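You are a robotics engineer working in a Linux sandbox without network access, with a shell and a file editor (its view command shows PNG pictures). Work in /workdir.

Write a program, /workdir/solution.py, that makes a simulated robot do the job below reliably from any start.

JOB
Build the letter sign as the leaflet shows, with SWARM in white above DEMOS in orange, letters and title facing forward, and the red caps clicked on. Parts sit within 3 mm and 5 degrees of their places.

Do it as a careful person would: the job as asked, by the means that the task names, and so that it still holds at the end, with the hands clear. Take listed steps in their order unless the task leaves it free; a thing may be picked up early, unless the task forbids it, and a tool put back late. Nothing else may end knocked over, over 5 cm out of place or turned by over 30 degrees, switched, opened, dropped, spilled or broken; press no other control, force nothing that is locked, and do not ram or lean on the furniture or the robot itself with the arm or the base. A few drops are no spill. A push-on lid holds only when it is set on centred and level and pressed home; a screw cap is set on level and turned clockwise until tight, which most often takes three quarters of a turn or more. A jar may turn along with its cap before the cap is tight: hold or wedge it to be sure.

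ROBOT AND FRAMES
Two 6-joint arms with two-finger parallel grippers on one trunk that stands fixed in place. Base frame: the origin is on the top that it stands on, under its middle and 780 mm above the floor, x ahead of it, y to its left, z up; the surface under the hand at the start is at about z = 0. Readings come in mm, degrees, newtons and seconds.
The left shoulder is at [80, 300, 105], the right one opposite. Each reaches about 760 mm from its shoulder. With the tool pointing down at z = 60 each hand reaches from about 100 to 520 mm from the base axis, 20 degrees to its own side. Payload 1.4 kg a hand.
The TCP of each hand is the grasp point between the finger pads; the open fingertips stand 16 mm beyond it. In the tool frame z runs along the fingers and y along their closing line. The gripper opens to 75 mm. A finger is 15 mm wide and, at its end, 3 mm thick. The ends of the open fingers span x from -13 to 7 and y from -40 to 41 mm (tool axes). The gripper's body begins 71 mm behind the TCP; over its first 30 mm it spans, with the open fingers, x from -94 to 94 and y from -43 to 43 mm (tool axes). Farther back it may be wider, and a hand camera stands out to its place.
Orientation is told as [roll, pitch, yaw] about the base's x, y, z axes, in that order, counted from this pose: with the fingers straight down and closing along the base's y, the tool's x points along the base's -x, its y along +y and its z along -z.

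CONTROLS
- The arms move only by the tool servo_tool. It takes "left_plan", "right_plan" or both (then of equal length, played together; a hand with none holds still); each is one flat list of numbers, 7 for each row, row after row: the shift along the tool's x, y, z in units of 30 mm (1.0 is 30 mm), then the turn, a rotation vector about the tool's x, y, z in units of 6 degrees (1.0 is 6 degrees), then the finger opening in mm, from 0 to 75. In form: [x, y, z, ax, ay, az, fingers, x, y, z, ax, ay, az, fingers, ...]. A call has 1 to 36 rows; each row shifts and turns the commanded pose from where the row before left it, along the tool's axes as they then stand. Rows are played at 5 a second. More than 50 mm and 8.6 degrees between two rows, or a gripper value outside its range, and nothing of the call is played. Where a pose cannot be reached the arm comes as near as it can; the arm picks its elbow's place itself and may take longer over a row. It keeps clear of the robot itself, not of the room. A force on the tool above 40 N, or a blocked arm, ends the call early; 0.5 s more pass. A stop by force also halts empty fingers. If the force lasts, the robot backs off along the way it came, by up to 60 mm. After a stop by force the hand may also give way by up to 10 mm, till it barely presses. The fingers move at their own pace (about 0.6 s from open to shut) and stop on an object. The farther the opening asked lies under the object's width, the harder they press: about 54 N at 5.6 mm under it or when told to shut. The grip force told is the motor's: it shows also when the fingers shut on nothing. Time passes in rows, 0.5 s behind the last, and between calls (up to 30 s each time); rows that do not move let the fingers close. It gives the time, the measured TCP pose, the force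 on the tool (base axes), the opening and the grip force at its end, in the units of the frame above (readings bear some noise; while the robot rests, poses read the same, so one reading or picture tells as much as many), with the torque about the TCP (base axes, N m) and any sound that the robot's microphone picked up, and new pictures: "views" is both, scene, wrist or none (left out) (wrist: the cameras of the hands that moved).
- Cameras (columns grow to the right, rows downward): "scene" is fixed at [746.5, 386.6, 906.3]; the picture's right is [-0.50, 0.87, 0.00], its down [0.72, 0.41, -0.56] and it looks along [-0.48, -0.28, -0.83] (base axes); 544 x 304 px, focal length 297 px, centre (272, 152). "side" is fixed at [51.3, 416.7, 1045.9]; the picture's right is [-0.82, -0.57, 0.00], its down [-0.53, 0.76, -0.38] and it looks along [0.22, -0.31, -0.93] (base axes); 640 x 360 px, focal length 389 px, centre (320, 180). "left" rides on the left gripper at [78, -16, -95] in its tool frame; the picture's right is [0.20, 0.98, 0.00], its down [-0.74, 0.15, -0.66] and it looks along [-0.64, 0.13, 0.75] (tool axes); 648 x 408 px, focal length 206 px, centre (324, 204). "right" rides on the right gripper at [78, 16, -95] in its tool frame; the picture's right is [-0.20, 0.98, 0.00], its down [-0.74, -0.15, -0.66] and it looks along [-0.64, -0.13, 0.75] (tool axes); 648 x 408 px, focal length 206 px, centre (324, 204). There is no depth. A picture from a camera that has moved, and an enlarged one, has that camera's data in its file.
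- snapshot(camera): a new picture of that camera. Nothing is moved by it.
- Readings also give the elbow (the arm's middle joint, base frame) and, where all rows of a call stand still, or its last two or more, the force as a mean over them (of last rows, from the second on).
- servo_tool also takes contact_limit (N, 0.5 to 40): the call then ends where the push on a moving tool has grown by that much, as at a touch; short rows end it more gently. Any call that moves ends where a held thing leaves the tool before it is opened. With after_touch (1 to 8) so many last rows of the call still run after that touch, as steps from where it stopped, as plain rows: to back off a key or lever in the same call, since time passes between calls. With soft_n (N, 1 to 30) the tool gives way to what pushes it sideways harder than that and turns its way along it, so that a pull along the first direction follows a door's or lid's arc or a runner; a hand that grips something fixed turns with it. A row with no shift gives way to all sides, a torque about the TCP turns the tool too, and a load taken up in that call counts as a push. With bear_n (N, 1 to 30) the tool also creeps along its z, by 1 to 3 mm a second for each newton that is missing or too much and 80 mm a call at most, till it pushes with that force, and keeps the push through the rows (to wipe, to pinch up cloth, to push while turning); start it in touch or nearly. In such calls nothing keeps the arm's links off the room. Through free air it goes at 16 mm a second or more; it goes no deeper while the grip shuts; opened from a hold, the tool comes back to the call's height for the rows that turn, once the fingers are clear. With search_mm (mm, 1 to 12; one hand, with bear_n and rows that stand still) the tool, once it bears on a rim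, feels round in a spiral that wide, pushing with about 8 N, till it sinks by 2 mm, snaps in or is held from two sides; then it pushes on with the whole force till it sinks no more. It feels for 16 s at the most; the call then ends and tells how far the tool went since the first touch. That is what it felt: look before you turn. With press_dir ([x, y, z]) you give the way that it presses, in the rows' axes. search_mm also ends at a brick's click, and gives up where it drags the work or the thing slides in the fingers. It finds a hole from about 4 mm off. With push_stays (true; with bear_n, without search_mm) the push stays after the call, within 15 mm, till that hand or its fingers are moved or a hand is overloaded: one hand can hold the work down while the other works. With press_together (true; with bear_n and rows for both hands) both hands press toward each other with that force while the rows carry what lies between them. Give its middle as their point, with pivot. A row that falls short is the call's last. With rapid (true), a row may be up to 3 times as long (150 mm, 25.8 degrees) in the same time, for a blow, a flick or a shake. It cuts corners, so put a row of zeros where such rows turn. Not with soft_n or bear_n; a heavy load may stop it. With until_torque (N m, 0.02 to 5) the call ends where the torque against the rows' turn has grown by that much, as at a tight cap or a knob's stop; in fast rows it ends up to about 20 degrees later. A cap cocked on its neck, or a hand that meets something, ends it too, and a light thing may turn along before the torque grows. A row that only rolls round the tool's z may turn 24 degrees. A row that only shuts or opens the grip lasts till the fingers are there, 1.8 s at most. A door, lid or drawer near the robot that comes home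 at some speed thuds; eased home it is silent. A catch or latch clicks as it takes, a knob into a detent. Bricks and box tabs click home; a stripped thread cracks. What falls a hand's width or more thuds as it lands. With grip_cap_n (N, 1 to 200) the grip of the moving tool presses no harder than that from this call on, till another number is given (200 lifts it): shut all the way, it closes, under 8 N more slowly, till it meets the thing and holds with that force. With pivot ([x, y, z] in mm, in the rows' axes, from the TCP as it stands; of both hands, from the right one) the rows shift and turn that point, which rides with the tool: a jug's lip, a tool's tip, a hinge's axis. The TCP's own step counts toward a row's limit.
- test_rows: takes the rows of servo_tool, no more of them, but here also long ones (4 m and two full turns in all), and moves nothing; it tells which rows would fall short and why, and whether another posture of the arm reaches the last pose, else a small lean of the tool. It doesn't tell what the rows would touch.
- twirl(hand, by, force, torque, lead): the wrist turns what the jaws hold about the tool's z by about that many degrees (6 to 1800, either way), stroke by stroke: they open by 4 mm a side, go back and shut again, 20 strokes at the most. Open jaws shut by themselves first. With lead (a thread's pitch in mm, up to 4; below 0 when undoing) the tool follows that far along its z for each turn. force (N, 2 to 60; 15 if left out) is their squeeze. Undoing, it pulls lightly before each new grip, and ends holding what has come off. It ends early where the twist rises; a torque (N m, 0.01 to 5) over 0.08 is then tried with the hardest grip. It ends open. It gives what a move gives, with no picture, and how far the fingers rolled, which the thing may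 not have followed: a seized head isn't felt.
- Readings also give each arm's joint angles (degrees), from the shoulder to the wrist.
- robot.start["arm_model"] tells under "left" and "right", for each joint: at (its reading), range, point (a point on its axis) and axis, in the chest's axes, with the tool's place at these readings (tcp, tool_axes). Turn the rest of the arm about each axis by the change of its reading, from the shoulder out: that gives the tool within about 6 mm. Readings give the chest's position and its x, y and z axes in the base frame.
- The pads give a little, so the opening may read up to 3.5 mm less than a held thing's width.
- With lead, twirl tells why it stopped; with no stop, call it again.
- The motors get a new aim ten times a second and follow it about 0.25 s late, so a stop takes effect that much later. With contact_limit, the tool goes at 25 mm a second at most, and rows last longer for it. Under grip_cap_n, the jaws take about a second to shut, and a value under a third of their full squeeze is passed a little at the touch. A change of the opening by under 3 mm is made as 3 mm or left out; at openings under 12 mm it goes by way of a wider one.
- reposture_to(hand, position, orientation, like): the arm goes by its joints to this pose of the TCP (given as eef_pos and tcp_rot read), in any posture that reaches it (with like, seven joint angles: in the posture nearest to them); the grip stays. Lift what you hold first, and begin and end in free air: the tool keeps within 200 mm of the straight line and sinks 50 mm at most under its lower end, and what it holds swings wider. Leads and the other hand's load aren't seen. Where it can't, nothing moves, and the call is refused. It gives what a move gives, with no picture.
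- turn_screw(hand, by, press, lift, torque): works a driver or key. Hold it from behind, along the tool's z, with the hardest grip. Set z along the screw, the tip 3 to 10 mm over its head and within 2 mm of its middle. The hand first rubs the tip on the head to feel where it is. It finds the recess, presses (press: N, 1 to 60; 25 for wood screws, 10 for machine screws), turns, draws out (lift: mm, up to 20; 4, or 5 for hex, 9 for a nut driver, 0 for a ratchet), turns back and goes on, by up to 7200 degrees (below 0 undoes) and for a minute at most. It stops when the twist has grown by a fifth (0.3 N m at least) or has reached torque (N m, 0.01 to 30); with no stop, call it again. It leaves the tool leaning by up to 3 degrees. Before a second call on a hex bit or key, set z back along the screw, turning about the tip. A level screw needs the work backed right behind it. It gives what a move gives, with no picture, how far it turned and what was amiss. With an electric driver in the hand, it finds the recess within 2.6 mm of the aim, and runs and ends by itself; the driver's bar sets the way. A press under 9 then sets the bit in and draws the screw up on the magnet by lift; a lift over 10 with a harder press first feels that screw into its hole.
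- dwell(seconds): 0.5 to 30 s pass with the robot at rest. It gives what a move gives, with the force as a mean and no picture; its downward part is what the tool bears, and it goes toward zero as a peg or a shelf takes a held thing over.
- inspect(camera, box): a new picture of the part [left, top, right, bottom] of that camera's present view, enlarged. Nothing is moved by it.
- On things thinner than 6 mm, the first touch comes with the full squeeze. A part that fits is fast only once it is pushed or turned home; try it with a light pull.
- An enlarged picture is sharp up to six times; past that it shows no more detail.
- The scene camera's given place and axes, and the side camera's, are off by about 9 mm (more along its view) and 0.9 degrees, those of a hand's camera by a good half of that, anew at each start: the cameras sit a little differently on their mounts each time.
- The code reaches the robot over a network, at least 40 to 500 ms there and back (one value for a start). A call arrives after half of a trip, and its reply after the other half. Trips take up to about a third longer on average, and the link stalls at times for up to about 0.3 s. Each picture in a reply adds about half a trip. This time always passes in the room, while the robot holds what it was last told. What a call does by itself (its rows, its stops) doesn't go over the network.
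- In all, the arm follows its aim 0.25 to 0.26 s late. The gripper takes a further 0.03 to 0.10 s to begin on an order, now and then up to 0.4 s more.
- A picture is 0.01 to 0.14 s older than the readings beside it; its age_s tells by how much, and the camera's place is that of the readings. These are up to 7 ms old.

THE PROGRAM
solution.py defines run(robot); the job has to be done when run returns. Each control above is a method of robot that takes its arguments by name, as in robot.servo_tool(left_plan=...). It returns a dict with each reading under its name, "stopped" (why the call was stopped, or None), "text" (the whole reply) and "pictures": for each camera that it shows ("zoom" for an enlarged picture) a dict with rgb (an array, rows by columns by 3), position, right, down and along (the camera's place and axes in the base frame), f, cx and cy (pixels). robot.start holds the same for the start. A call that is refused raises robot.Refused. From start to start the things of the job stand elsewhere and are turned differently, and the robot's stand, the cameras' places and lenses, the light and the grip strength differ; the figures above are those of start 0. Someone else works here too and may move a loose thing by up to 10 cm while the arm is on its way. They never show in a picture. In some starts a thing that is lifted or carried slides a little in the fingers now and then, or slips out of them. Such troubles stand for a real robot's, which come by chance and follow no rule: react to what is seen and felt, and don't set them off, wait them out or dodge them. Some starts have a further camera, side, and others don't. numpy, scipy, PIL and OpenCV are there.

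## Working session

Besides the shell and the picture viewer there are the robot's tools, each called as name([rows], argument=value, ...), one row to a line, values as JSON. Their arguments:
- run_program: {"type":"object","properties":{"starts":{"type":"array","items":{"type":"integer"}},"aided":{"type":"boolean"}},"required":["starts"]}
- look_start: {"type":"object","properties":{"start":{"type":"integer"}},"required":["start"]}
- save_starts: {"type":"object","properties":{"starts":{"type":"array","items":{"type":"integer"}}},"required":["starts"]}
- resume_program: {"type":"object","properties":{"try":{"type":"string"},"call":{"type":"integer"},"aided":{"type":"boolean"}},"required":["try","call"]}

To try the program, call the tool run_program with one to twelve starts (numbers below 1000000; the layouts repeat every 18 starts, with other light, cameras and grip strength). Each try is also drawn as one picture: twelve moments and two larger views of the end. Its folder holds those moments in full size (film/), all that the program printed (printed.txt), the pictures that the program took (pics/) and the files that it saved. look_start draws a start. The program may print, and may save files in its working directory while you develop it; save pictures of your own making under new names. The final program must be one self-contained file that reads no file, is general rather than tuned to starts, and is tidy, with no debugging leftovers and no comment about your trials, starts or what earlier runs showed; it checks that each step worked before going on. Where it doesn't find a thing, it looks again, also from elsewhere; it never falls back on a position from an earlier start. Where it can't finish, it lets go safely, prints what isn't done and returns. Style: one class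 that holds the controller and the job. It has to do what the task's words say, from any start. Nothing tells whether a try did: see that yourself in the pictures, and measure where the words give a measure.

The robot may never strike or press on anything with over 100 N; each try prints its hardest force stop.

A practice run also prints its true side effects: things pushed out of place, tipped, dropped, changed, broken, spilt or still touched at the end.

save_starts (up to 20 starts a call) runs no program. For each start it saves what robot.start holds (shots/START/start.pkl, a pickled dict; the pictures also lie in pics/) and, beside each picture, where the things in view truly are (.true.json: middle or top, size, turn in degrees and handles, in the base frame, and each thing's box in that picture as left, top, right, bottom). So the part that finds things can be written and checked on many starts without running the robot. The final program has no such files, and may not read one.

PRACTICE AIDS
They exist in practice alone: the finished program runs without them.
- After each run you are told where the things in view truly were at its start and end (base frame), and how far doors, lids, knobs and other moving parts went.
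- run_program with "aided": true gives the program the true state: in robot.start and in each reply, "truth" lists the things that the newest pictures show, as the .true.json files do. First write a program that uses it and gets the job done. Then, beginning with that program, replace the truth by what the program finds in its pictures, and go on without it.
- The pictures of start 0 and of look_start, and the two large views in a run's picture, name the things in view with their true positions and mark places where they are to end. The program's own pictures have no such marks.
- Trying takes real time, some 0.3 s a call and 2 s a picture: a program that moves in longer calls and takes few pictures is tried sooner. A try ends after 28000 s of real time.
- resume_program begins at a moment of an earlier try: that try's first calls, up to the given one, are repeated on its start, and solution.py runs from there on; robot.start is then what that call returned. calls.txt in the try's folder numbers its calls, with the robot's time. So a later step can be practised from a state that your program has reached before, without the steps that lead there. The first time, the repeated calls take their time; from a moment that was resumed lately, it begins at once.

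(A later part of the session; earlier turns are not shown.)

```bash
cd /workdir; ls; wc -l src/*.py; sed -n 130,330p runs/027_start23/log.txt | cut -c1-220
```

```text
dev
pics
runs
shots
solution.py
src
src_020
src_022
src_024
src_027
src_old
start0
v
   268 src/p1_geometry.py
   219 src/p2_shapes.py
   188 src/p3_vision.py
   153 src/p4_search.py
   203 src/p5_state.py
   375 src/p6_find.py
   188 src/p7_motion.py
   161 src/p8_plan.py
   292 src/p9_job.py
  2047 total
[189 278s]  fingers 34 -> 34.0 0.1
[190 280s]  glide [ 0.2 -0.4 51. ] err [ 0.2 -0.  -1.4] [ 0.  0. -0.] q [-0.   0.1  0.3 -0.3 -0.   0. ] F [0.4, 0.5, -0.2] lead [ 1.1 -0.1  0.3]
[190 280s] GRASP left riser riser@[ 214 -131   55] yaw-45 tilt0 left cost 0.5 w24 lean 12 at [ 0.  2. 64.]
[191 284s]  travel right [ -8 -22   5 -22   0   0] [ 310 -329  261] err [-0.2  0.4 -0.1  0.  -0.2  0.2]
[191 284s]  REJOIN [ 0.7 -0.2 -0.6  0.9 -0.6  0.2]
[193 288s]  travel left [-60  37 -30 -10 -11 103] [ 226 -119  117] err [ 0.5 -0.3  0.5 -0.1  0.1 -0.3]
[194 288s]  see#105 f206 riser 0.69 d [ 0.  -0.5  0.2 -0.2  0.   0.1] tool [-0.6 -0.1  0.1  0.  -0.1  0. ] rail59 board90 base54 oO56 wA28 riser68 oE47 wS50 title45
[195 288s]  see#106 f532 riser 0.79 d [-0.1 -0.1 -0.  -0.2  0.  -0.3] tool [-0.  -0.   0.1  0.  -0.  -0. ] base69 oO60 wA60 riser71 oE69 wS66
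[195 288s]  miss 4.25
[196 290s]  glide [-3.7 -3.7 -4.5] err [-0.   1.  -3.1] [-0.3 -0.1 -0.3] q [ 0.  -0.   0.7 -0.4  0.1  0.2] F [0.9, -0.7, 0.3] lead [-0.9 -1.1  1.1]
[197 290s]  see#107 f516 riser 0.77 d [-0.4  0.4  0.2 -0.1  0.  -0.1] tool [ 0.4 -0.3  0.4  0.  -0.  -0. ] base61 oO60 wA59 riser70 oE64 wS61
[197 290s]  miss 1.03
[198 292s]  glide [ -6.3  -6.9 -38.7] err [-1.5 -0.1 -0.7] [-0.4 -0.1 -0.2] q [-0.2  0.2 -0.2  0.4  0.   0.3] F [1.3, -2.5, 1.4] lead [-0.7 -1.   1.2]
[200 295s]  fingers 0 -> 23.2 49.8
[201 296s]  glide [ 0.  0. 16.] err [ 0.3 -1.  -0.9] [0.1 0.  0. ] q [-0.   0.2 -0.1 -0.2 -0.   0. ] F [-0.1, 0.5, -1.2] lead [-0.8 -0.9  1.3]
[201 296s] PLACE left riser [279. 315.  12.] tilt 0 lean 12
[202 301s]  travel left [ 19  -2  28 -18  -9  61] [281 316  99] err [-0.1 -0.2  0.  -0.3 -0.1  0.4]
[203 301s]  see#108 f206 riser -1.00 d [-0. -0. -0. -0. -0.  0.] tool [-0.8 -0.7  0.3  0.2 -0.2  0. ] rail54 rail46 board59 base54 oM29 cap69 cap77 cap84 oS47 wR18 wW8 oD45
[204 301s]  see#109 f478 riser 0.79 d [ 0.7 -0.1  0.2 -0.1 -0.7  0.1] tool [-0.4 -0.   0.3  0.1  0.   0. ] rail67 rail95 base64 oM49 cap86 cap77 cap90 oS58 wR30 wW37 oD54
[205 303s]  glide [-2.5 -0.5 -3.9] err [-0.9 -0.9  2.3] [ 0.1  0.4 -0. ] q [ 0.1 -0.3 -0.1  0.5 -0.4 -0.1] F [-0.2, -1.2, 0.3] lead [-0.8 -0.7  1. ]
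[206 303s]  see#110 f478 riser 0.79 d [ 0.  -0.1  0.1 -0.  -0.1 -0. ] tool [ 0.1 -0.1  0.2  0.1 -0.   0. ] rail70 base64 oM51 cap90 cap78 oS56 wR64 wW40 oD57
[207 304s]  glide [ 1.   1.2 -5.9] err [-1.1 -1.2  1.5] [-0.1  0.4 -0.1] q [-0.  -0.1 -0.1  0.5 -0.3  0.1] F [-0.3, -0.3, 0.6] lead [-0.7 -0.5  0.8]
[208 304s]  see#111 f473 riser 0.77 d [ 0.  -0.1  0.1 -0.1 -0.1 -0. ] tool [0.  0.1 0.5 0.  0.  0. ] rail71 base66 oM53 cap90 cap81 oS57 wR66 wW44 oD57
[208 304s]  miss 2.43
[209 306s]  glide [ 1.3  1.4 -2.6] err [-1.7 -1.5  1.5] [-0.1  0.5 -0.1] q [ 0.  -0.2  0.   0.5 -0.4 -0. ] F [0.4, 0.6, 0.0] lead [-0.4 -0.3  0.5]
[210 306s]  see#112 f472 riser 0.77 d [ 0.  -0.   0.1 -0.  -0.   0.1] tool [-0.  -0.1 -0.1  0.  -0.   0. ] rail71 base68 oM57 cap87 cap74 oS58 wR67 wW45 oD56
[210 306s]  miss 2.68
[211 307s]  glide [1.6 1.5 0.3] err [-0.1 -0.8  1.2] [0.3 0.3 0.1] q [ 0.  -0.2  0.   0.1 -0.4 -0.2] F [0.1, 0.1, -0.5] lead [-0.4 -0.1  0.4]
[212 307s]  see#113 f474 riser 0.78 d [-0.   0.   0.1  0.   0.   0. ] tool [ 0.  -0.1  0.1  0.   0.  -0. ] rail70 base69 oM52 cap88 cap81 oS58 wR64 wW44 oD56
[212 307s]  miss 1.24
[213 308s]  glide [ 0.1  0.9 -3.3] err [-1.  -0.3  2.1] [-0.1  0.  -0.1] q [ 0.  -0.3 -0.2  0.6  0.   0.1] F [0.2, 0.3, -0.1] lead [-0.3 -0.1  0.1]
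[214 308s]  see#114 f472 riser 0.81 d [-0. -0.  0.  0.  0. -0.] tool [-0.2  0.1  0.3 -0.   0.  -0. ] rail70 base69 oM54 cap91 cap82 oS58 wR67 wW50 oD56
[215 310s]  glide [  1.1   0.2 -16.4] err [-1.7 -0.4 10.2] [-0.2  0.1  0.1] q [ 0.  -0.8 -1.6  2.6  0.  -0.2] F [0.3, 3.0, 11.7] lead [-0.3 -0.1  0.1]
[215 310s]  height 8.79
[215 310s]  height 8.79
[215 310s]  height 8.79
[216 312s]  glide [ 1.8  0.3 15.3] err [-1.9 -0.5 -0.8] [-0.1 -0.  -0.2] q [ 0.  -0.3  0.5 -0.1  0.   0.1] F [0.8, 0.5, -0.7] lead [ 0.  -0.   0.2]
[217 312s]  see#115 f206 riser -1.00 d [ 0.  0. -0. -0. -0.  0.] tool [-0.2 -0.5  0.1  0.1 -0.1  0.1] rail65 rail60 board83 base50 oM31 cap76 cap80 cap84 oS53 wR53 wW11 oD49
[218 312s]  see#116 f479 riser 0.76 d [ 0.  -0.   0.1  0.   0.   0.1] tool [-0.   0.1 -0.   0.1 -0.   0. ] rail71 base66 oM50 cap87 cap75 oS58 wR63 wW46 oD58
[219 314s]  glide [ 1.6  0.7 -5.4] err [-1.6 -0.6  1.1] [-0.  -0.   0.2] q [-0.1 -0.4  0.1  0.3  0.  -0.1] F [0.1, -0.6, -0.2] lead [0.2 0.  0.1]
[220 314s]  see#117 f474 riser 0.78 d [-0.  -0.   0.1 -0.   0.  -0.1] tool [-0.   0.2  0.   0.1  0.  -0. ] rail70 base66 oM52 cap89 cap81 oS58 wR67 wW48 oD58
[221 315s]  glide [ 1.9  0.6 -4.6] err [-1.7 -0.4  0.8] [-0.4  0.2  0.1] q [ 0.  -0.  -0.1  0.5  0.  -0.2] F [-0.8, -0.8, -0.1] lead [ 0.5  0.1 -0. ]
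[222 315s]  see#118 f470 riser 0.78 d [-0.  0.  0.  0.  0. -0.] tool [-0.1 -0.1  0.2  0.   0.  -0. ] rail70 base70 oM51 cap91 cap82 oS59 wR68 wW40 oD56
[222 315s]  miss 2.11
[223 316s]  glide [ 1.6  0.4 -2.1] err [-1.  -0.3  1.1] [-0.2  0.1 -0. ] q [ 0.  -0.  -0.2  0.5 -0.  -0. ] F [-0.4, 0.3, 0.4] lead [ 0.7  0.1 -0.2]
[224 316s]  see#119 f470 riser 0.79 d [-0. -0.  0. -0.  0. -0.] tool [-0.1 -0.2  0.1  0.   0.   0.1] rail69 base70 oM52 cap89 cap79 oS58 wR69 wW47 oD57
[224 316s]  miss 1.15
[225 318s]  glide [0.9 0.2 0.9] err [-0.7 -0.2 -0.9] [-0.2  0.1 -0.1] q [ 0.   0.1  0.2 -0.  -0.   0.1] F [-0.6, -0.2, -1.3] lead [ 0.8  0.2 -0.1]
[226 318s]  see#120 f470 riser 0.79 d [-0. -0.  0. -0.  0. -0.] tool [-0.1 -0.2 -0.   0.  -0.   0. ] rail70 base68 oM50 cap88 cap74 oS58 wR69 wW44 oD57
[226 318s]  miss 0.82
[227 320s]  glide [  0.4   0.2 -15.7] err [1.5 0.5 1.5] [-0.2  0.1  0. ] q [-0.   0.5 -0.8  0.6 -0.  -0.1] F [0.3, 1.3, 4.1] lead [ 0.5  0.1 -0.3]
[227 320s]  height 0.11
[227 320s]  height 0.11
[227 320s]  height 0.11
[230 323s]  fingers 30 -> 30.1 0.1
[231 325s]  glide [ 3.1 12.7 61.6] err [ 0.7 -0.8 -0.2] [0.3 0.1 0. ] q [-0.1 -0.1  0.2 -0.3 -0.2  0.1] F [1.6, -0.2, -0.8] lead [ 0.4  0.2 -0.2]
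[232 325s]  see#121 f206 riser 0.55 d [ 0.5 -0.9  0.5 -0.1  0.1  0.2] tool [-0.6 -0.6  0.3  0.1 -0.1  0. ] rail59 rail59 board42 base45 oM46 cap75 cap74 cap77 oS48 wR39 wW33 oD47 cap36
[233 325s]  see#122 f576 riser 0.70 d [ 0.2 -0.   0.  -0.  -0.1 -0.2] tool [-0.1  0.1  0.1  0.1  0.   0. ] rail70 base63 oM57 cap78 oS60 wR65 oD65
[233 325s] VERIFY left riser [-0.1 -0.1 -0.   0.1  0.1  0. ] ok
[233 325s] SEAT 3 right riser cpu 49
[233 325s] GRASP right riser riser@[ 401 -112   55] yaw-0 tilt0 right cost 0.0 w24 lean 0 at [ 0.  0. 64.]
[234 329s]  travel left [  8 -22   5 -22   0   0] [308 341 269] err [-0.1  0.1  0.3 -0.   0.3 -0. ]
[234 329s]  REJOIN [-0.1  0.  -0.  -0.6 -0.2 -0.2]
[236 334s]  travel right [ 34  30 -19 -12   2  57] [ 401 -111  106] err [-0.   0.3 -0.4  0.1 -0.  -0.3]
[237 334s]  see#123 f206 riser 0.59 d [-0.3  0.1  0.6 -0.1  0.1 -0.8] tool [-0.4 -0.3  0.6  0.1 -0.1 -0.1] rail61 rail57 board86 base56 oO61 wA52 oE57 wS51 title66
[238 334s]  see#124 f539 riser 0.77 d [-0.2 -0.2 -0.1 -0.1  0.1  0.5] tool [ 0.  -0.1 -0.1  0.   0.   0. ] rail73 rail79 board5 wA71
[238 334s]  miss 0.83
[239 337s]  glide [ -0.8  -0.2 -35.2] err [-1.8 -0.6 -1.8] [-0.3  0.1 -0. ] q [ 0.1 -0.1  0.6 -0.2  0.  -0. ] F [0.8, -0.4, 1.3] lead [0.1 0.  0.4]
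[240 338s]  glide [1.8 0.6 1.8] err [-0.2  0.4  1. ] [ 0.  -0.1 -0. ] q [ 0.1 -0.1 -0.1  0.1  0.  -0. ] F [-1.2, -1.1, -0.6] lead [ 0.1 -0.   0.3]
[242 340s]  fingers 0 -> 23.2 50.6
[243 342s]  glide [ 0.  0. 12.] err [ 0.7  0.7 -1.6] [ 0.3 -0.2 -0. ] q [ 0.  -0.2  0.6 -0.8  0.  -0. ] F [-0.4, -0.3, -1.5] lead [ 0.  -0.1  0.5]
[243 342s] PLACE right riser [239.  -4.  11.] tilt 0 lean 0
[244 346s]  travel right [ 51  19  -1 -19   3 -58] [239  -5  98] err [-0.  -0.3  0.4 -0.1 -0.2  0. ]
[245 346s]  see#125 f206 riser -1.00 d [ 0. -0. -0.  0.  0.  0.] tool [-0.3  0.2  0.1 -0.2  0.   0. ] rail62 rail67 board92 base70 oO57 wA49 oE50 wS37
[246 346s]  see#126 f506 riser 0.72 d [-0.   0.6 -0.3  0.1  0.   0.1] tool [ 0.   0.1 -0.2  0.   0.1  0. ] rail62 rail59 board91 base81 oO75 wA77 oE66 wS56
[247 348s]  glide [ 1.1  0.8 -3.3] err [-0.4 -0.8  0.4] [ 0.  -0.1 -0. ] q [ 0.  -0.3  0.2 -0.  -0.1  0. ] F [-0.7, -0.9, -0.1] lead [0.1 0.2 0.6]
[248 348s]  see#127 f504 riser 0.71 d [ 0.  0. -0. -0.  0.  0.] tool [-0.3  0.3 -0.3 -0.  -0.  -0. ] rail61 rail62 board94 base84 oO74 wA79 oE59 wS54
[249 349s]  glide [ 0.   0.6 -4. ] err [-1.  -0.2  0.2] [-0.   0.3 -0.1] q [ 0.  -0.1  0.1  0.1  0.2  0.1] F [0.5, 0.4, 0.8] lead [0.3 0.3 0.6]
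[250 349s]  see#128 f502 riser 0.70 d [-0.  0.  0.  0.  0.  0.] tool [ 0.   0.2 -0.1 -0.   0.   0. ] rail63 rail61 board94 base82 oO74 wA69 oE66 wS55
[250 349s]  miss 1.39
[251 350s]  glide [ 1.   0.  -1.7] err [ 0.1 -0.1  1.3] [ 0.1 -0.1  0.2] q [ 0.  -0.  -0.3  0.3 -0.1 -0.2] F [0.3, -0.5, 0.2] lead [0.2 0.3 0.4]
[252 350s]  see#129 f500 riser 0.71 d [-0. -0.  0. -0.  0. -0.] tool [ 0.1  0.2  0.1 -0.1  0.1  0. ] rail61 rail58 board92 base84 oO76 wA78 oE64 wS56
[252 350s]  miss 0.08
[253 352s]  glide [ -0.1  -0.  -15.6] err [0.2 0.6 1.8] [-0.1 -0.2  0.1] q [ 0.1 -0.1 -0.3  0.3 -0.1 -0.1] F [0.8, 0.6, 3.3] lead [0.2 0.2 0.1]
[253 352s]  height 0.38
[253 352s]  height 0.38
[253 352s]  height 0.38
[256 355s]  fingers 30 -> 30.1 0.1
[257 357s]  glide [ 0.  -0.3 59. ] err [-0.3  0.5 -1.4] [-0.2 -0.2 -0.1] q [ 0.1 -0.3  0.6 -0.7 -0.1 -0. ] F [-0.1, -0.6, -1.2] lead [0.2 0.  0.3]
[258 357s]  see#130 f206 riser 0.46 d [-0.1 -1.2 -0.3 -0.1  0.1 -0.1] tool [-1.1 -0.1 -0.1 -0.1 -0.1  0.1] rail68 rail68 board88 base64 oO54 cap86 wA56 oE40 wS45
[259 357s]  see#131 f597 riser 0.60 d [-0.  -0.  -0.  -0.1  0.  -0. ] tool [-0.1  0.  -0.   0.   0.  -0. ] rail72 rail64 base80 oO80 wA81 oE66 wS71
[259 357s] VERIFY right riser [-0.3  0.1  0.  -0.   0.2 -0.2] ok
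[259 357s] SEAT 4 upper rail cpu 51
[259 357s] GRASP upper rail rail@[340 139  14] yaw89 tilt0 left cost 1.8 w38.0 lean 6 at [-1.  0. 23.]
[260 362s]  travel right [ -8 -22   5 -22   0   0] [ 309 -326  262] err [ 0.8 -0.1  0.2 -0.2 -0.9 -0.4]
[260 362s]  REJOIN [-0.2 -0.6 -0.2 -0.7  0.3 -0.3]
[262 366s]  travel left [-41  25   3 -22   7 -51] [341 135  55] err [ 0.1 -0.2 -0.2 -0.  -0.1  0. ]
[263 366s]  see#132 f206 rail 0.61 d [ 0.3 -0.1  0.2 -0.  -0.   0.1] tool [-0.2 -0.1  0.3  0.  -0.   0. ] rail57 base62 title88
[264 366s]  see#133 f206 rail 0.63 d [-0. -0. -0. -0. -0.  0.] tool [ 0. -0. -0.  0. -0.  0.] rail57 base57 title86
[264 366s]  miss 1.21
[265 369s]  glide [ -1.    3.1 -25.5] err [-1.5  0.3 -1.8] [-0.  0.  0.] q [-0.1 -0.1  0.7 -0.5  0.   0.1] F [0.4, -0.6, 0.1] lead [ 0.1 -0.   0. ]
[266 370s]  glide [ 1.5 -0.3  1.8] err [ 0.2  0.1 -1.7] [ 0.1  0.1 -0.1] q [ 0.   0.2  0.1 -0.2  0.   0.1] F [-1.0, 0.7, -0.8] lead [ 0.1 -0.   0.3]
[268 372s]  fingers 0 -> 37.6 49.9
[269 373s]  glide [ 0.  0. 16.] err [ 1.2 -1.2 -1. ] [0.2 0.2 0. ] q [-0.   0.6 -0.7  0.3  0.   0. ] F [-0.2, 0.1, -0.7] lead [-0.1  0.2  0.4]
[269 373s] PLACE upper rail [260. 156.  82.] tilt 0 lean 6
[270 380s]  travel left [-23  -9  21 -12  -5 105] [259 159 147] err [ 0.3  0.1  0.1  0.2  0.2 -0.6]
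[271 380s]  see#134 f206 rail -1.00 d [ 0. -0.  0.  0. -0. -0.] tool [-0.4 -0.3 -0.9 -0.1  0.  -0. ] rail62 base59 wR0 title57
[272 380s]  see#135 f206 rail 0.56 d [ 0.  -0.   0.1  0.2 -0.3 -0.1] tool [-0.1 -0.1 -0.3 -0.   0.   0. ] rail63 base63 wR2 title57
[273 382s]  glide [ -2.   -4.9 -10.3] err [-0.5 -0.7  0.2] [-0.   0.3  0.2] q [-0.  -0.   0.1 -0.1 -0.3 -0.2] F [1.0, 0.1, 1.4] lead [0.1 0.1 0.6]
[274 382s]  see#136 f206 rail 0.54 d [-0.   0.  -0.   0.1 -0.  -0. ] tool [ 0.3 -0.2 -0.1 -0.   0.1  0. ] rail61 base50 title57
[275 384s]  glide [ 0.7  1.  -3.8] err [ 0.1 -1.3  1.4] [0.3 0.5 0. ] q [-0.  -0.2  0.  -0.2 -0.4  0. ] F [-0.1, 0.8, 0.6] lead [0.  0.3 0.4]
[276 384s]  see#137 f206 rail 0.56 d [-0.   0.  -0.   0.1 -0.  -0. ] tool [-0.2 -0.1 -0.2 -0.  -0.  -0. ] rail59 base52 title53
[276 384s]  miss 1.17
[277 385s]  glide [ 0.1  0.9 -3. ] err [-0.6 -2.2  1.7] [0.1 0.5 0.1] q [-0.2 -0.1 -0.1 -0.  -0.5  0.2] F [-0.5, 0.4, 1.3] lead [0.1 0.8 0.1]
[278 385s]  see#138 f206 rail 0.55 d [ 0.   0.  -0.   0.1 -0.   0. ] tool [ 0.4  0.  -0.2 -0.1  0.1  0. ] rail57 base46 wR0 title52
[278 385s]  miss 3.04
[279 386s]  glide [1.  2.5 0.1] err [ 0.3 -1.8  0.6] [-0.2  0.5  0.3] q [ 0.   0.3 -0.2 -0.  -0.6 -0.3] F [-1.5, -0.4, -0.8] lead [0.1 1.1 0. ]
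[280 386s]  see#139 f206 rail 0.55 d [ 0.   0.   0.   0.1 -0.   0. ] tool [-0.   0.4 -0.3 -0.1  0.1 -0. ] rail61 base50 title59
[280 386s]  miss 2.25
[281 388s]  glide [ 0.3  1.7 -2.9] err [ 0.6 -2.1  2.2] [0.2 0.7 0.3] q [ 0.   0.  -0.3 -0.1 -0.6 -0.3] F [0.7, -0.6, 1.1] lead [-0.   1.6 -0.3]
[282 388s]  see#140 f206 rail 0.56 d [-0.  0.  0.  0. -0. -0.] tool [ 0.1 -0.5 -0.3  0.   0.  -0. ] rail61 base53 title58
[283 390s]  glide [ -1.2   2.3 -14.7] err [ 1.2 -3.4 12.2] [1.5 1.5 0.4] q [ 0.1 -1.1 -1.4  0.7 -1.1 -0.3] F [-0.9, 0.2, 12.7] lead [-0.   1.6 -0.3]
[283 390s]  height 36.51
[283 390s]  height 36.51
[283 390s]  height 36.51
[284 391s]  glide [-0.8  2.9 10.8] err [-2.  -0.1 -2.6] [-0.3  0.4  0.3] q [ 0.1 -0.2  0.9 -0.5 -0.4 -0.4] F [-1.6, 0.9, -2.6] lead [0.3 1.6 0.3]
[285 391s]  see#141 f206 rail -1.00 d [ 0.  0.  0. -0. -0. -0.] tool [-0.4  0.  -0.3 -0.  -0.  -0. ] rail62 base51 wR29 title59
[286 391s]  see#142 f206 rail 0.57 d [-0.   0.  -0.   0.2  0.3  0. ] tool [-0.1 -0.1 -0.2 -0.   0.   0. ] rail61 base53 wR27 title61
[287 392s]  glide [ 2.5 -0.6 -4.1] err [-0.3  0.  -0.4] [0.3 0.3 0.1] q [ 0.1 -0.4  0.5 -0.5 -0.2 -0.2] F [0.5, -0.8, 2.0] lead [0.4 1.6 0.3]
[288 392s]  see#143 f206 rail 0.56 d [0.  0.  0.  0.1 0.  0. ] tool [ 0.3 -0.3 -0.2 -0.   0.   0. ] rail60 base53 wR1 title62
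[289 394s]  glide [ 0.1  0.4 -3.3] err [ 0.2 -1.1  2.2] [0.6 0.6 0.3] q [ 0.  -0.5  0.1 -0.3 -0.4 -0.2] F [0.2, -0.5, 1.8] lead [0.3 1.8 0. ]
[290 394s]  see#144 f206 rail 0.57 d [ 0.   0.  -0.   0.1  0.  -0. ] tool [ 0.3 -0.2 -0.1 -0.1  0.1  0. ] rail61 base49 title61
[290 394s]  miss 2.03
[291 395s]  glide [-0.1  1.4 -3.8] err [-0.4 -1.3  2.9] [0.4 0.9 0.2] q [ 0.1 -0.5 -0.  -0.1 -0.7 -0.3] F [0.7, 0.2, 1.5] lead [ 0.4  2.  -0.4]
[292 395s]  see#145 f206 rail 0.57 d [ 0.   0.  -0.   0.1  0.  -0. ] tool [ 0.2 -0.  -0.2 -0.1  0.1  0. ] rail62 base48 wR8 title61
[292 395s]  miss 2.11
[293 397s]  glide [ 0.7  1.5 -1.1] err [ 0.5 -2.   1.3] [0.4 0.9 0.3] q [ 0.1 -0.2  0.1 -0.5 -0.7 -0.3] F [-0.5, 0.5, -0.2] lead [ 0.3  2.5 -0.6]
[294 397s]  see#146 f206 rail 0.58 d [ 0.   0.  -0.   0.1 -0.  -0. ] tool [ 0.   0.3 -0.3 -0.1  0.  -0. ] rail60 base50 title61
[294 397s]  miss 2.71
[295 398s]  glide [-0.2  2.1 -3.5] err [ 0.1 -2.7  2.4] [0.4 1.2 0.3] q [ 0.1 -0.3  0.  -0.4 -1.  -0.3] F [-0.9, 0.0, 3.1] lead [ 0.3  3.3 -0.9]
[296 398s]  see#147 f206 rail 0.57 d [ 0.  0. -0.  0. -0. -0.] tool [ 0.2 -0.2 -0.3 -0.   0.1  0. ] rail62 base48 title60
[297 400s]  glide [ -0.4   3.2 -14.7] err [ 0.9 -4.  13. ] [1.4 1.7 0.5] q [ 0.1 -1.1 -1.6  0.9 -1.2 -0.4] F [-0.5, -1.1, 14.0] lead [ 0.3  3.3 -0.9]
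[297 400s]  height 37.69
[297 400s]  height 37.69
[297 400s]  height 37.69
[298 401s]  glide [-0.3  3.3 10. ] err [-0.8 -0.1 -4.3] [-0.2  0.3  0.2] q [ 0.1 -0.1  1.1 -1.  -0.3 -0.3] F [-0.9, -0.3, -1.7] lead [0.4 3.4 0.5]
[299 401s]  see#148 f206 rail -1.00 d [-0. -0.  0.  0.  0. -0.] tool [-0.6  0.1 -0.4 -0.1 -0.1 -0. ] rail61 base44 wR30 title62
[300 401s]  see#149 f206 rail 0.56 d [-0.   0.  -0.   0.1  0.2  0. ] tool [-0.1 -0.1 -0.1 -0.  -0.  -0. ] rail63 base47 wR32 title62
[301 403s]  glide [ 0.9 -0.7 -2.3] err [ 0.2 -0.7  0.2] [0.4 0.4 0.4] q [ 0.1 -0.3  0.3 -0.5 -0.3 -0.4] F [0.2, -0.6, 1.7] lead [0.3 3.5 0.5]
[302 403s]  see#150 f206 rail 0.56 d [ 0. -0. -0.  0. -0.  0.] tool [ 0.1 -0.1 -0.2 -0.   0.   0. ] rail62 base49 title62
[303 404s]  glide [-0.3  0.9 -4. ] err [ 1.3 -1.4  2.1] [0.6 0.9 0.3] q [ 0.3 -0.2 -0.  -0.4 -0.7 -0.5] F [-0.1, -0.3, 2.7] lead [0.1 3.7 0.2]
[304 404s]  see#151 f206 rail 0.54 d [ 0.  0. -0.  0. -0. -0.] tool [ 0.5 -0.1 -0.3 -0.1  0.1  0.1] rail61 base48 title62
[304 404s]  miss 3.42
[305 406s]  glide [-1.4  1.9 -4. ] err [ 0.5 -2.1  3.5] [0.4 1.2 0.5] q [ 0.3 -0.2 -0.3 -0.1 -1.  -0.7] F [-0.6, 0.9, 1.7] lead [ 0.1  4.2 -0.3]
[306 406s]  see#152 f206 rail 0.55 d [ 0.  0. -0.  0. -0.  0.] tool [ 0.2  0.1 -0.1 -0.1  0.1  0. ] rail61 base49 title62
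[306 406s]  miss 3.54
[307 407s]  glide [-0.2  2.2 -1.7] err [ 0.3 -2.2  1.8] [0.2 1.2 0.5] q [ 0.3 -0.2  0.  -0.4 -1.1 -0.7] F [-1.6, 1.1, -0.7] lead [ 0.   4.8 -0.6]
[308 407s]  see#153 f206 rail 0.55 d [ 0.  0. -0.  0. -0. -0.] tool [ 0.1 -0.1 -0.1 -0.1  0.   0. ] rail63 base49 title64
[308 407s]  miss 3.61
[309 408s]  glide [-0.4  2.4 -3.9] err [ 0.3 -3.1  2.8] [0.2 1.5 0.6] q [ 0.3 -0.1 -0.1 -0.3 -1.4 -0.8] F [0.8, 0.1, 2.6] lead [-0.   5.9 -1. ]
[310 408s]  see#154 f206 rail 0.55 d [ 0.  0.  0.  0. -0.  0.] tool [ 0.1 -0.2 -0.2 -0.   0.  -0. ] rail63 base50 title64
[311 410s]  glide [ -0.9   3.6 -15. ] err [ 1.4 -2.4 13.5] [1.2 1.8 0.7] q [ 0.6 -0.9 -1.8  1.2 -1.4 -1.1] F [0.3, 0.1, 13.0] lead [-0.   5.9 -1. ]
[311 410s]  height 38.66
[311 410s]  height 38.66
[311 410s]  height 38.66
[312 412s]  glide [-0.6  1.7  9.4] err [-1.   2.6 -2.5] [-0.2  0.1  0.1] q [ 0.5 -0.2  0.8 -0.3 -0.1 -0.7] F [-0.8, 0.5, -2.2] lead [ 0.1  5.3 -0.5]
[312 412s] PRINT Trying again: the upper rail does not go in
[313 413s]  glide [0. 0. 4.] err [ 0.1  1.8 -1.5] [-0.1 -0.  -0.1] q [ 0.4 -0.1  0.4 -0.2  0.  -0.3] F [1.1, 0.1, -0.7] lead [ 0.1  5.  -0.3]
[313 413s] PLACE upper rail [259. 154.  79.] tilt 3 lean 8
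[313 413s]  REJOIN [-0.5  0.1 -1.   0.7 -0.   0.7]
[315 421s]  travel left [-49   8   5  -6   7 -50] [261 149 138] err [-0.   0.4 -0.1 -0.3 -0.2  0.1]
[316 421s]  see#155 f206 rail -1.00 d [-0. -0.  0.  0. -0. -0.] tool [-0.3 -0.3 -0.8  0.  -0.2  0.1] rail51 base64 wA27 title68
[317 421s]  see#156 f206 rail 0.64 d [-0.1 -0.1  0.1 -0.8  0.3 -0. ] tool [-0.1  0.1 -0.2  0.  -0.1  0. ] rail54 base63 wA28 title67
[318 422s]  glide [ 0.2  2.4 -2.1] err [0.3 0.1 0.4] [-0.3  0.2 -0.1] q [-0.1 -0.1  0.  -0.1  0.3  0.2] F [0.1, -0.6, 1.8] lead [-0.1  0.3  0.2]
[319 422s]  see#157 f206 rail 0.64 d [-0.  -0.1  0.  -0.3  0.1  0. ] tool [-0.1  0.1 -0.1  0.  -0.1  0.1] rail57 base67 wA15 title66
[320 424s]  glide [-0.4  0.  -4. ] err [ 0.  -2.2  1.8] [-0.4 -0.7 -0.1] q [-0.1 -0.3 -0.3 -0.2 -0.2  0.2] F [-0.5, 0.3, 4.1] lead [-0.1  0.8 -0.1]
[321 424s]  see#158 f206 rail 0.65 d [-0.  -0.  -0.  -0.2  0.   0. ] tool [-0.4  0.1 -0.4 -0.  -0.1 -0. ] rail55 base63 wA26 title67
[321 424s]  miss 3.02
[322 425s]  glide [-0.1  2.8 -3.6] err [ 0.5 -1.9  3.1] [-0.6 -0.7 -0.1] q [-0.1 -0.4 -0.5  0.  -0.2  0.1] F [0.2, 0.8, 3.2] lead [-0.2  1.2 -0.6]
[323 425s]  see#159 f206 rail 0.65 d [-0.  -0.   0.  -0.1  0.1  0. ] tool [-0.1  0.3 -0.  -0.  -0.   0. ] rail59 base68 wA29 title66
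[323 425s]  miss 2.35
[324 426s]  glide [-0.5  1.9 -1.1] err [ 0.3 -0.9  1.4] [-0.5 -0.5 -0.1] q [-0.  -0.4 -0.  -0.3 -0.1  0. ] F [-1.1, 0.6, 0.7] lead [-0.2  1.3 -0.8]
[325 426s]  see#160 f206 rail 0.65 d [-0.  -0.  -0.  -0.1  0.   0. ] tool [ 0.1 -0.   0.1  0.1  0.   0. ] rail58 base66 wA26 title68
[325 426s]  miss 1.03
[326 428s]  glide [-0.3  0.8 -3.3] err [ 0.6 -1.2  2. ] [-0.6 -0.6 -0.1] q [-0.  -0.5 -0.1 -0.3 -0.1  0. ] F [0.1, 0.1, 5.0] lead [-0.2  1.3 -0.8]
[327 428s]  see#161 f206 rail 0.63 d [-0.  -0.  -0.  -0.1  0.1  0. ] tool [-0.1  0.3 -0.   0.  -0.1 -0. ] rail56 base66 wA17 title67
[328 430s]  glide [ -1.3   1.6 -13.9] err [ 0.9  0.8 13. ] [-1.5 -0.8 -0.1] q [ 0.1 -1.6 -1.4  1.3  0.4 -0.1] F [1.0, -1.9, 12.4] lead [-0.2  1.3 -0.8]
[328 430s]  height 34.95
[328 430s]  height 34.95
[328 430s]  height 34.95
[329 431s]  glide [-0.  -1.4  9.9] err [-0.3  2.  -3.6] [0.1 0.7 0.1] q [-0.   0.1  1.  -0.5  0.4  0. ] F [-0.1, -0.9, -1.5] lead [-0.2  1.   0.4]
[330 431s]  see#162 f206 rail -1.00 d [ 0. -0.  0.  0.  0.  0.] tool [ 0.1  0.3  0.1  0.1 -0.1 -0. ] rail61 base73 wA36 title66
[331 431s]  see#163 f206 rail 0.64 d [-0.1 -0.  -0.  -0.2  0.6  0. ] tool [ 0.   0.2  0.   0.1 -0.  -0. ] rail61 base71 wA38 title65
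[332 433s]  glide [-0.1 -2.1 -2.2] err [-1.5  1.4 -0.2] [ 0.1  0.3 -0.1] q [-0.1 -0.2  0.3  0.1  0.1  0.3] F [0.7, 0.1, 0.3] lead [0.  0.8 0.4]
[333 433s]  see#164 f206 rail 0.64 d [ 0.  -0.   0.  -0.1  0.   0. ] tool [-0.4  0.1 -0.3  0.  -0.1  0.1] rail58 base66 wA37 title68
[334 434s]  glide [ 1.4 -0.9 -3.5] err [-1.5  1.3  0.2] [ 0.3  0.5 -0.1] q [-0.1  0.1  0.   0.5  0.1  0.3] F [-0.2, -0.4, 0.2] lead [0.3 0.6 0.4]
[335 434s]  see#165 f206 rail 0.63 d [ 0. -0.  0. -0.  0.  0.] tool [-0.2  0.2 -0.   0.  -0.1  0. ] rail59 base65 wA47 title66
[335 434s]  miss 2.34
[336 435s]  glide [ 1.4 -1.  -1.7] err [-1.4  1.8 -0.6] [ 0.4  0.5 -0.2] q [-0.   0.1  0.2  0.3  0.1  0.3] F [1.1, -1.1, -0.3] lead [0.4 0.4 0.4]
[337 435s]  see#166 f206 rail 0.63 d [ 0. -0.  0. -0.  0.  0.] tool [-0.   0.2  0.1  0.  -0.   0. ] rail59 base70 title63
[337 435s]  miss 2.85
```

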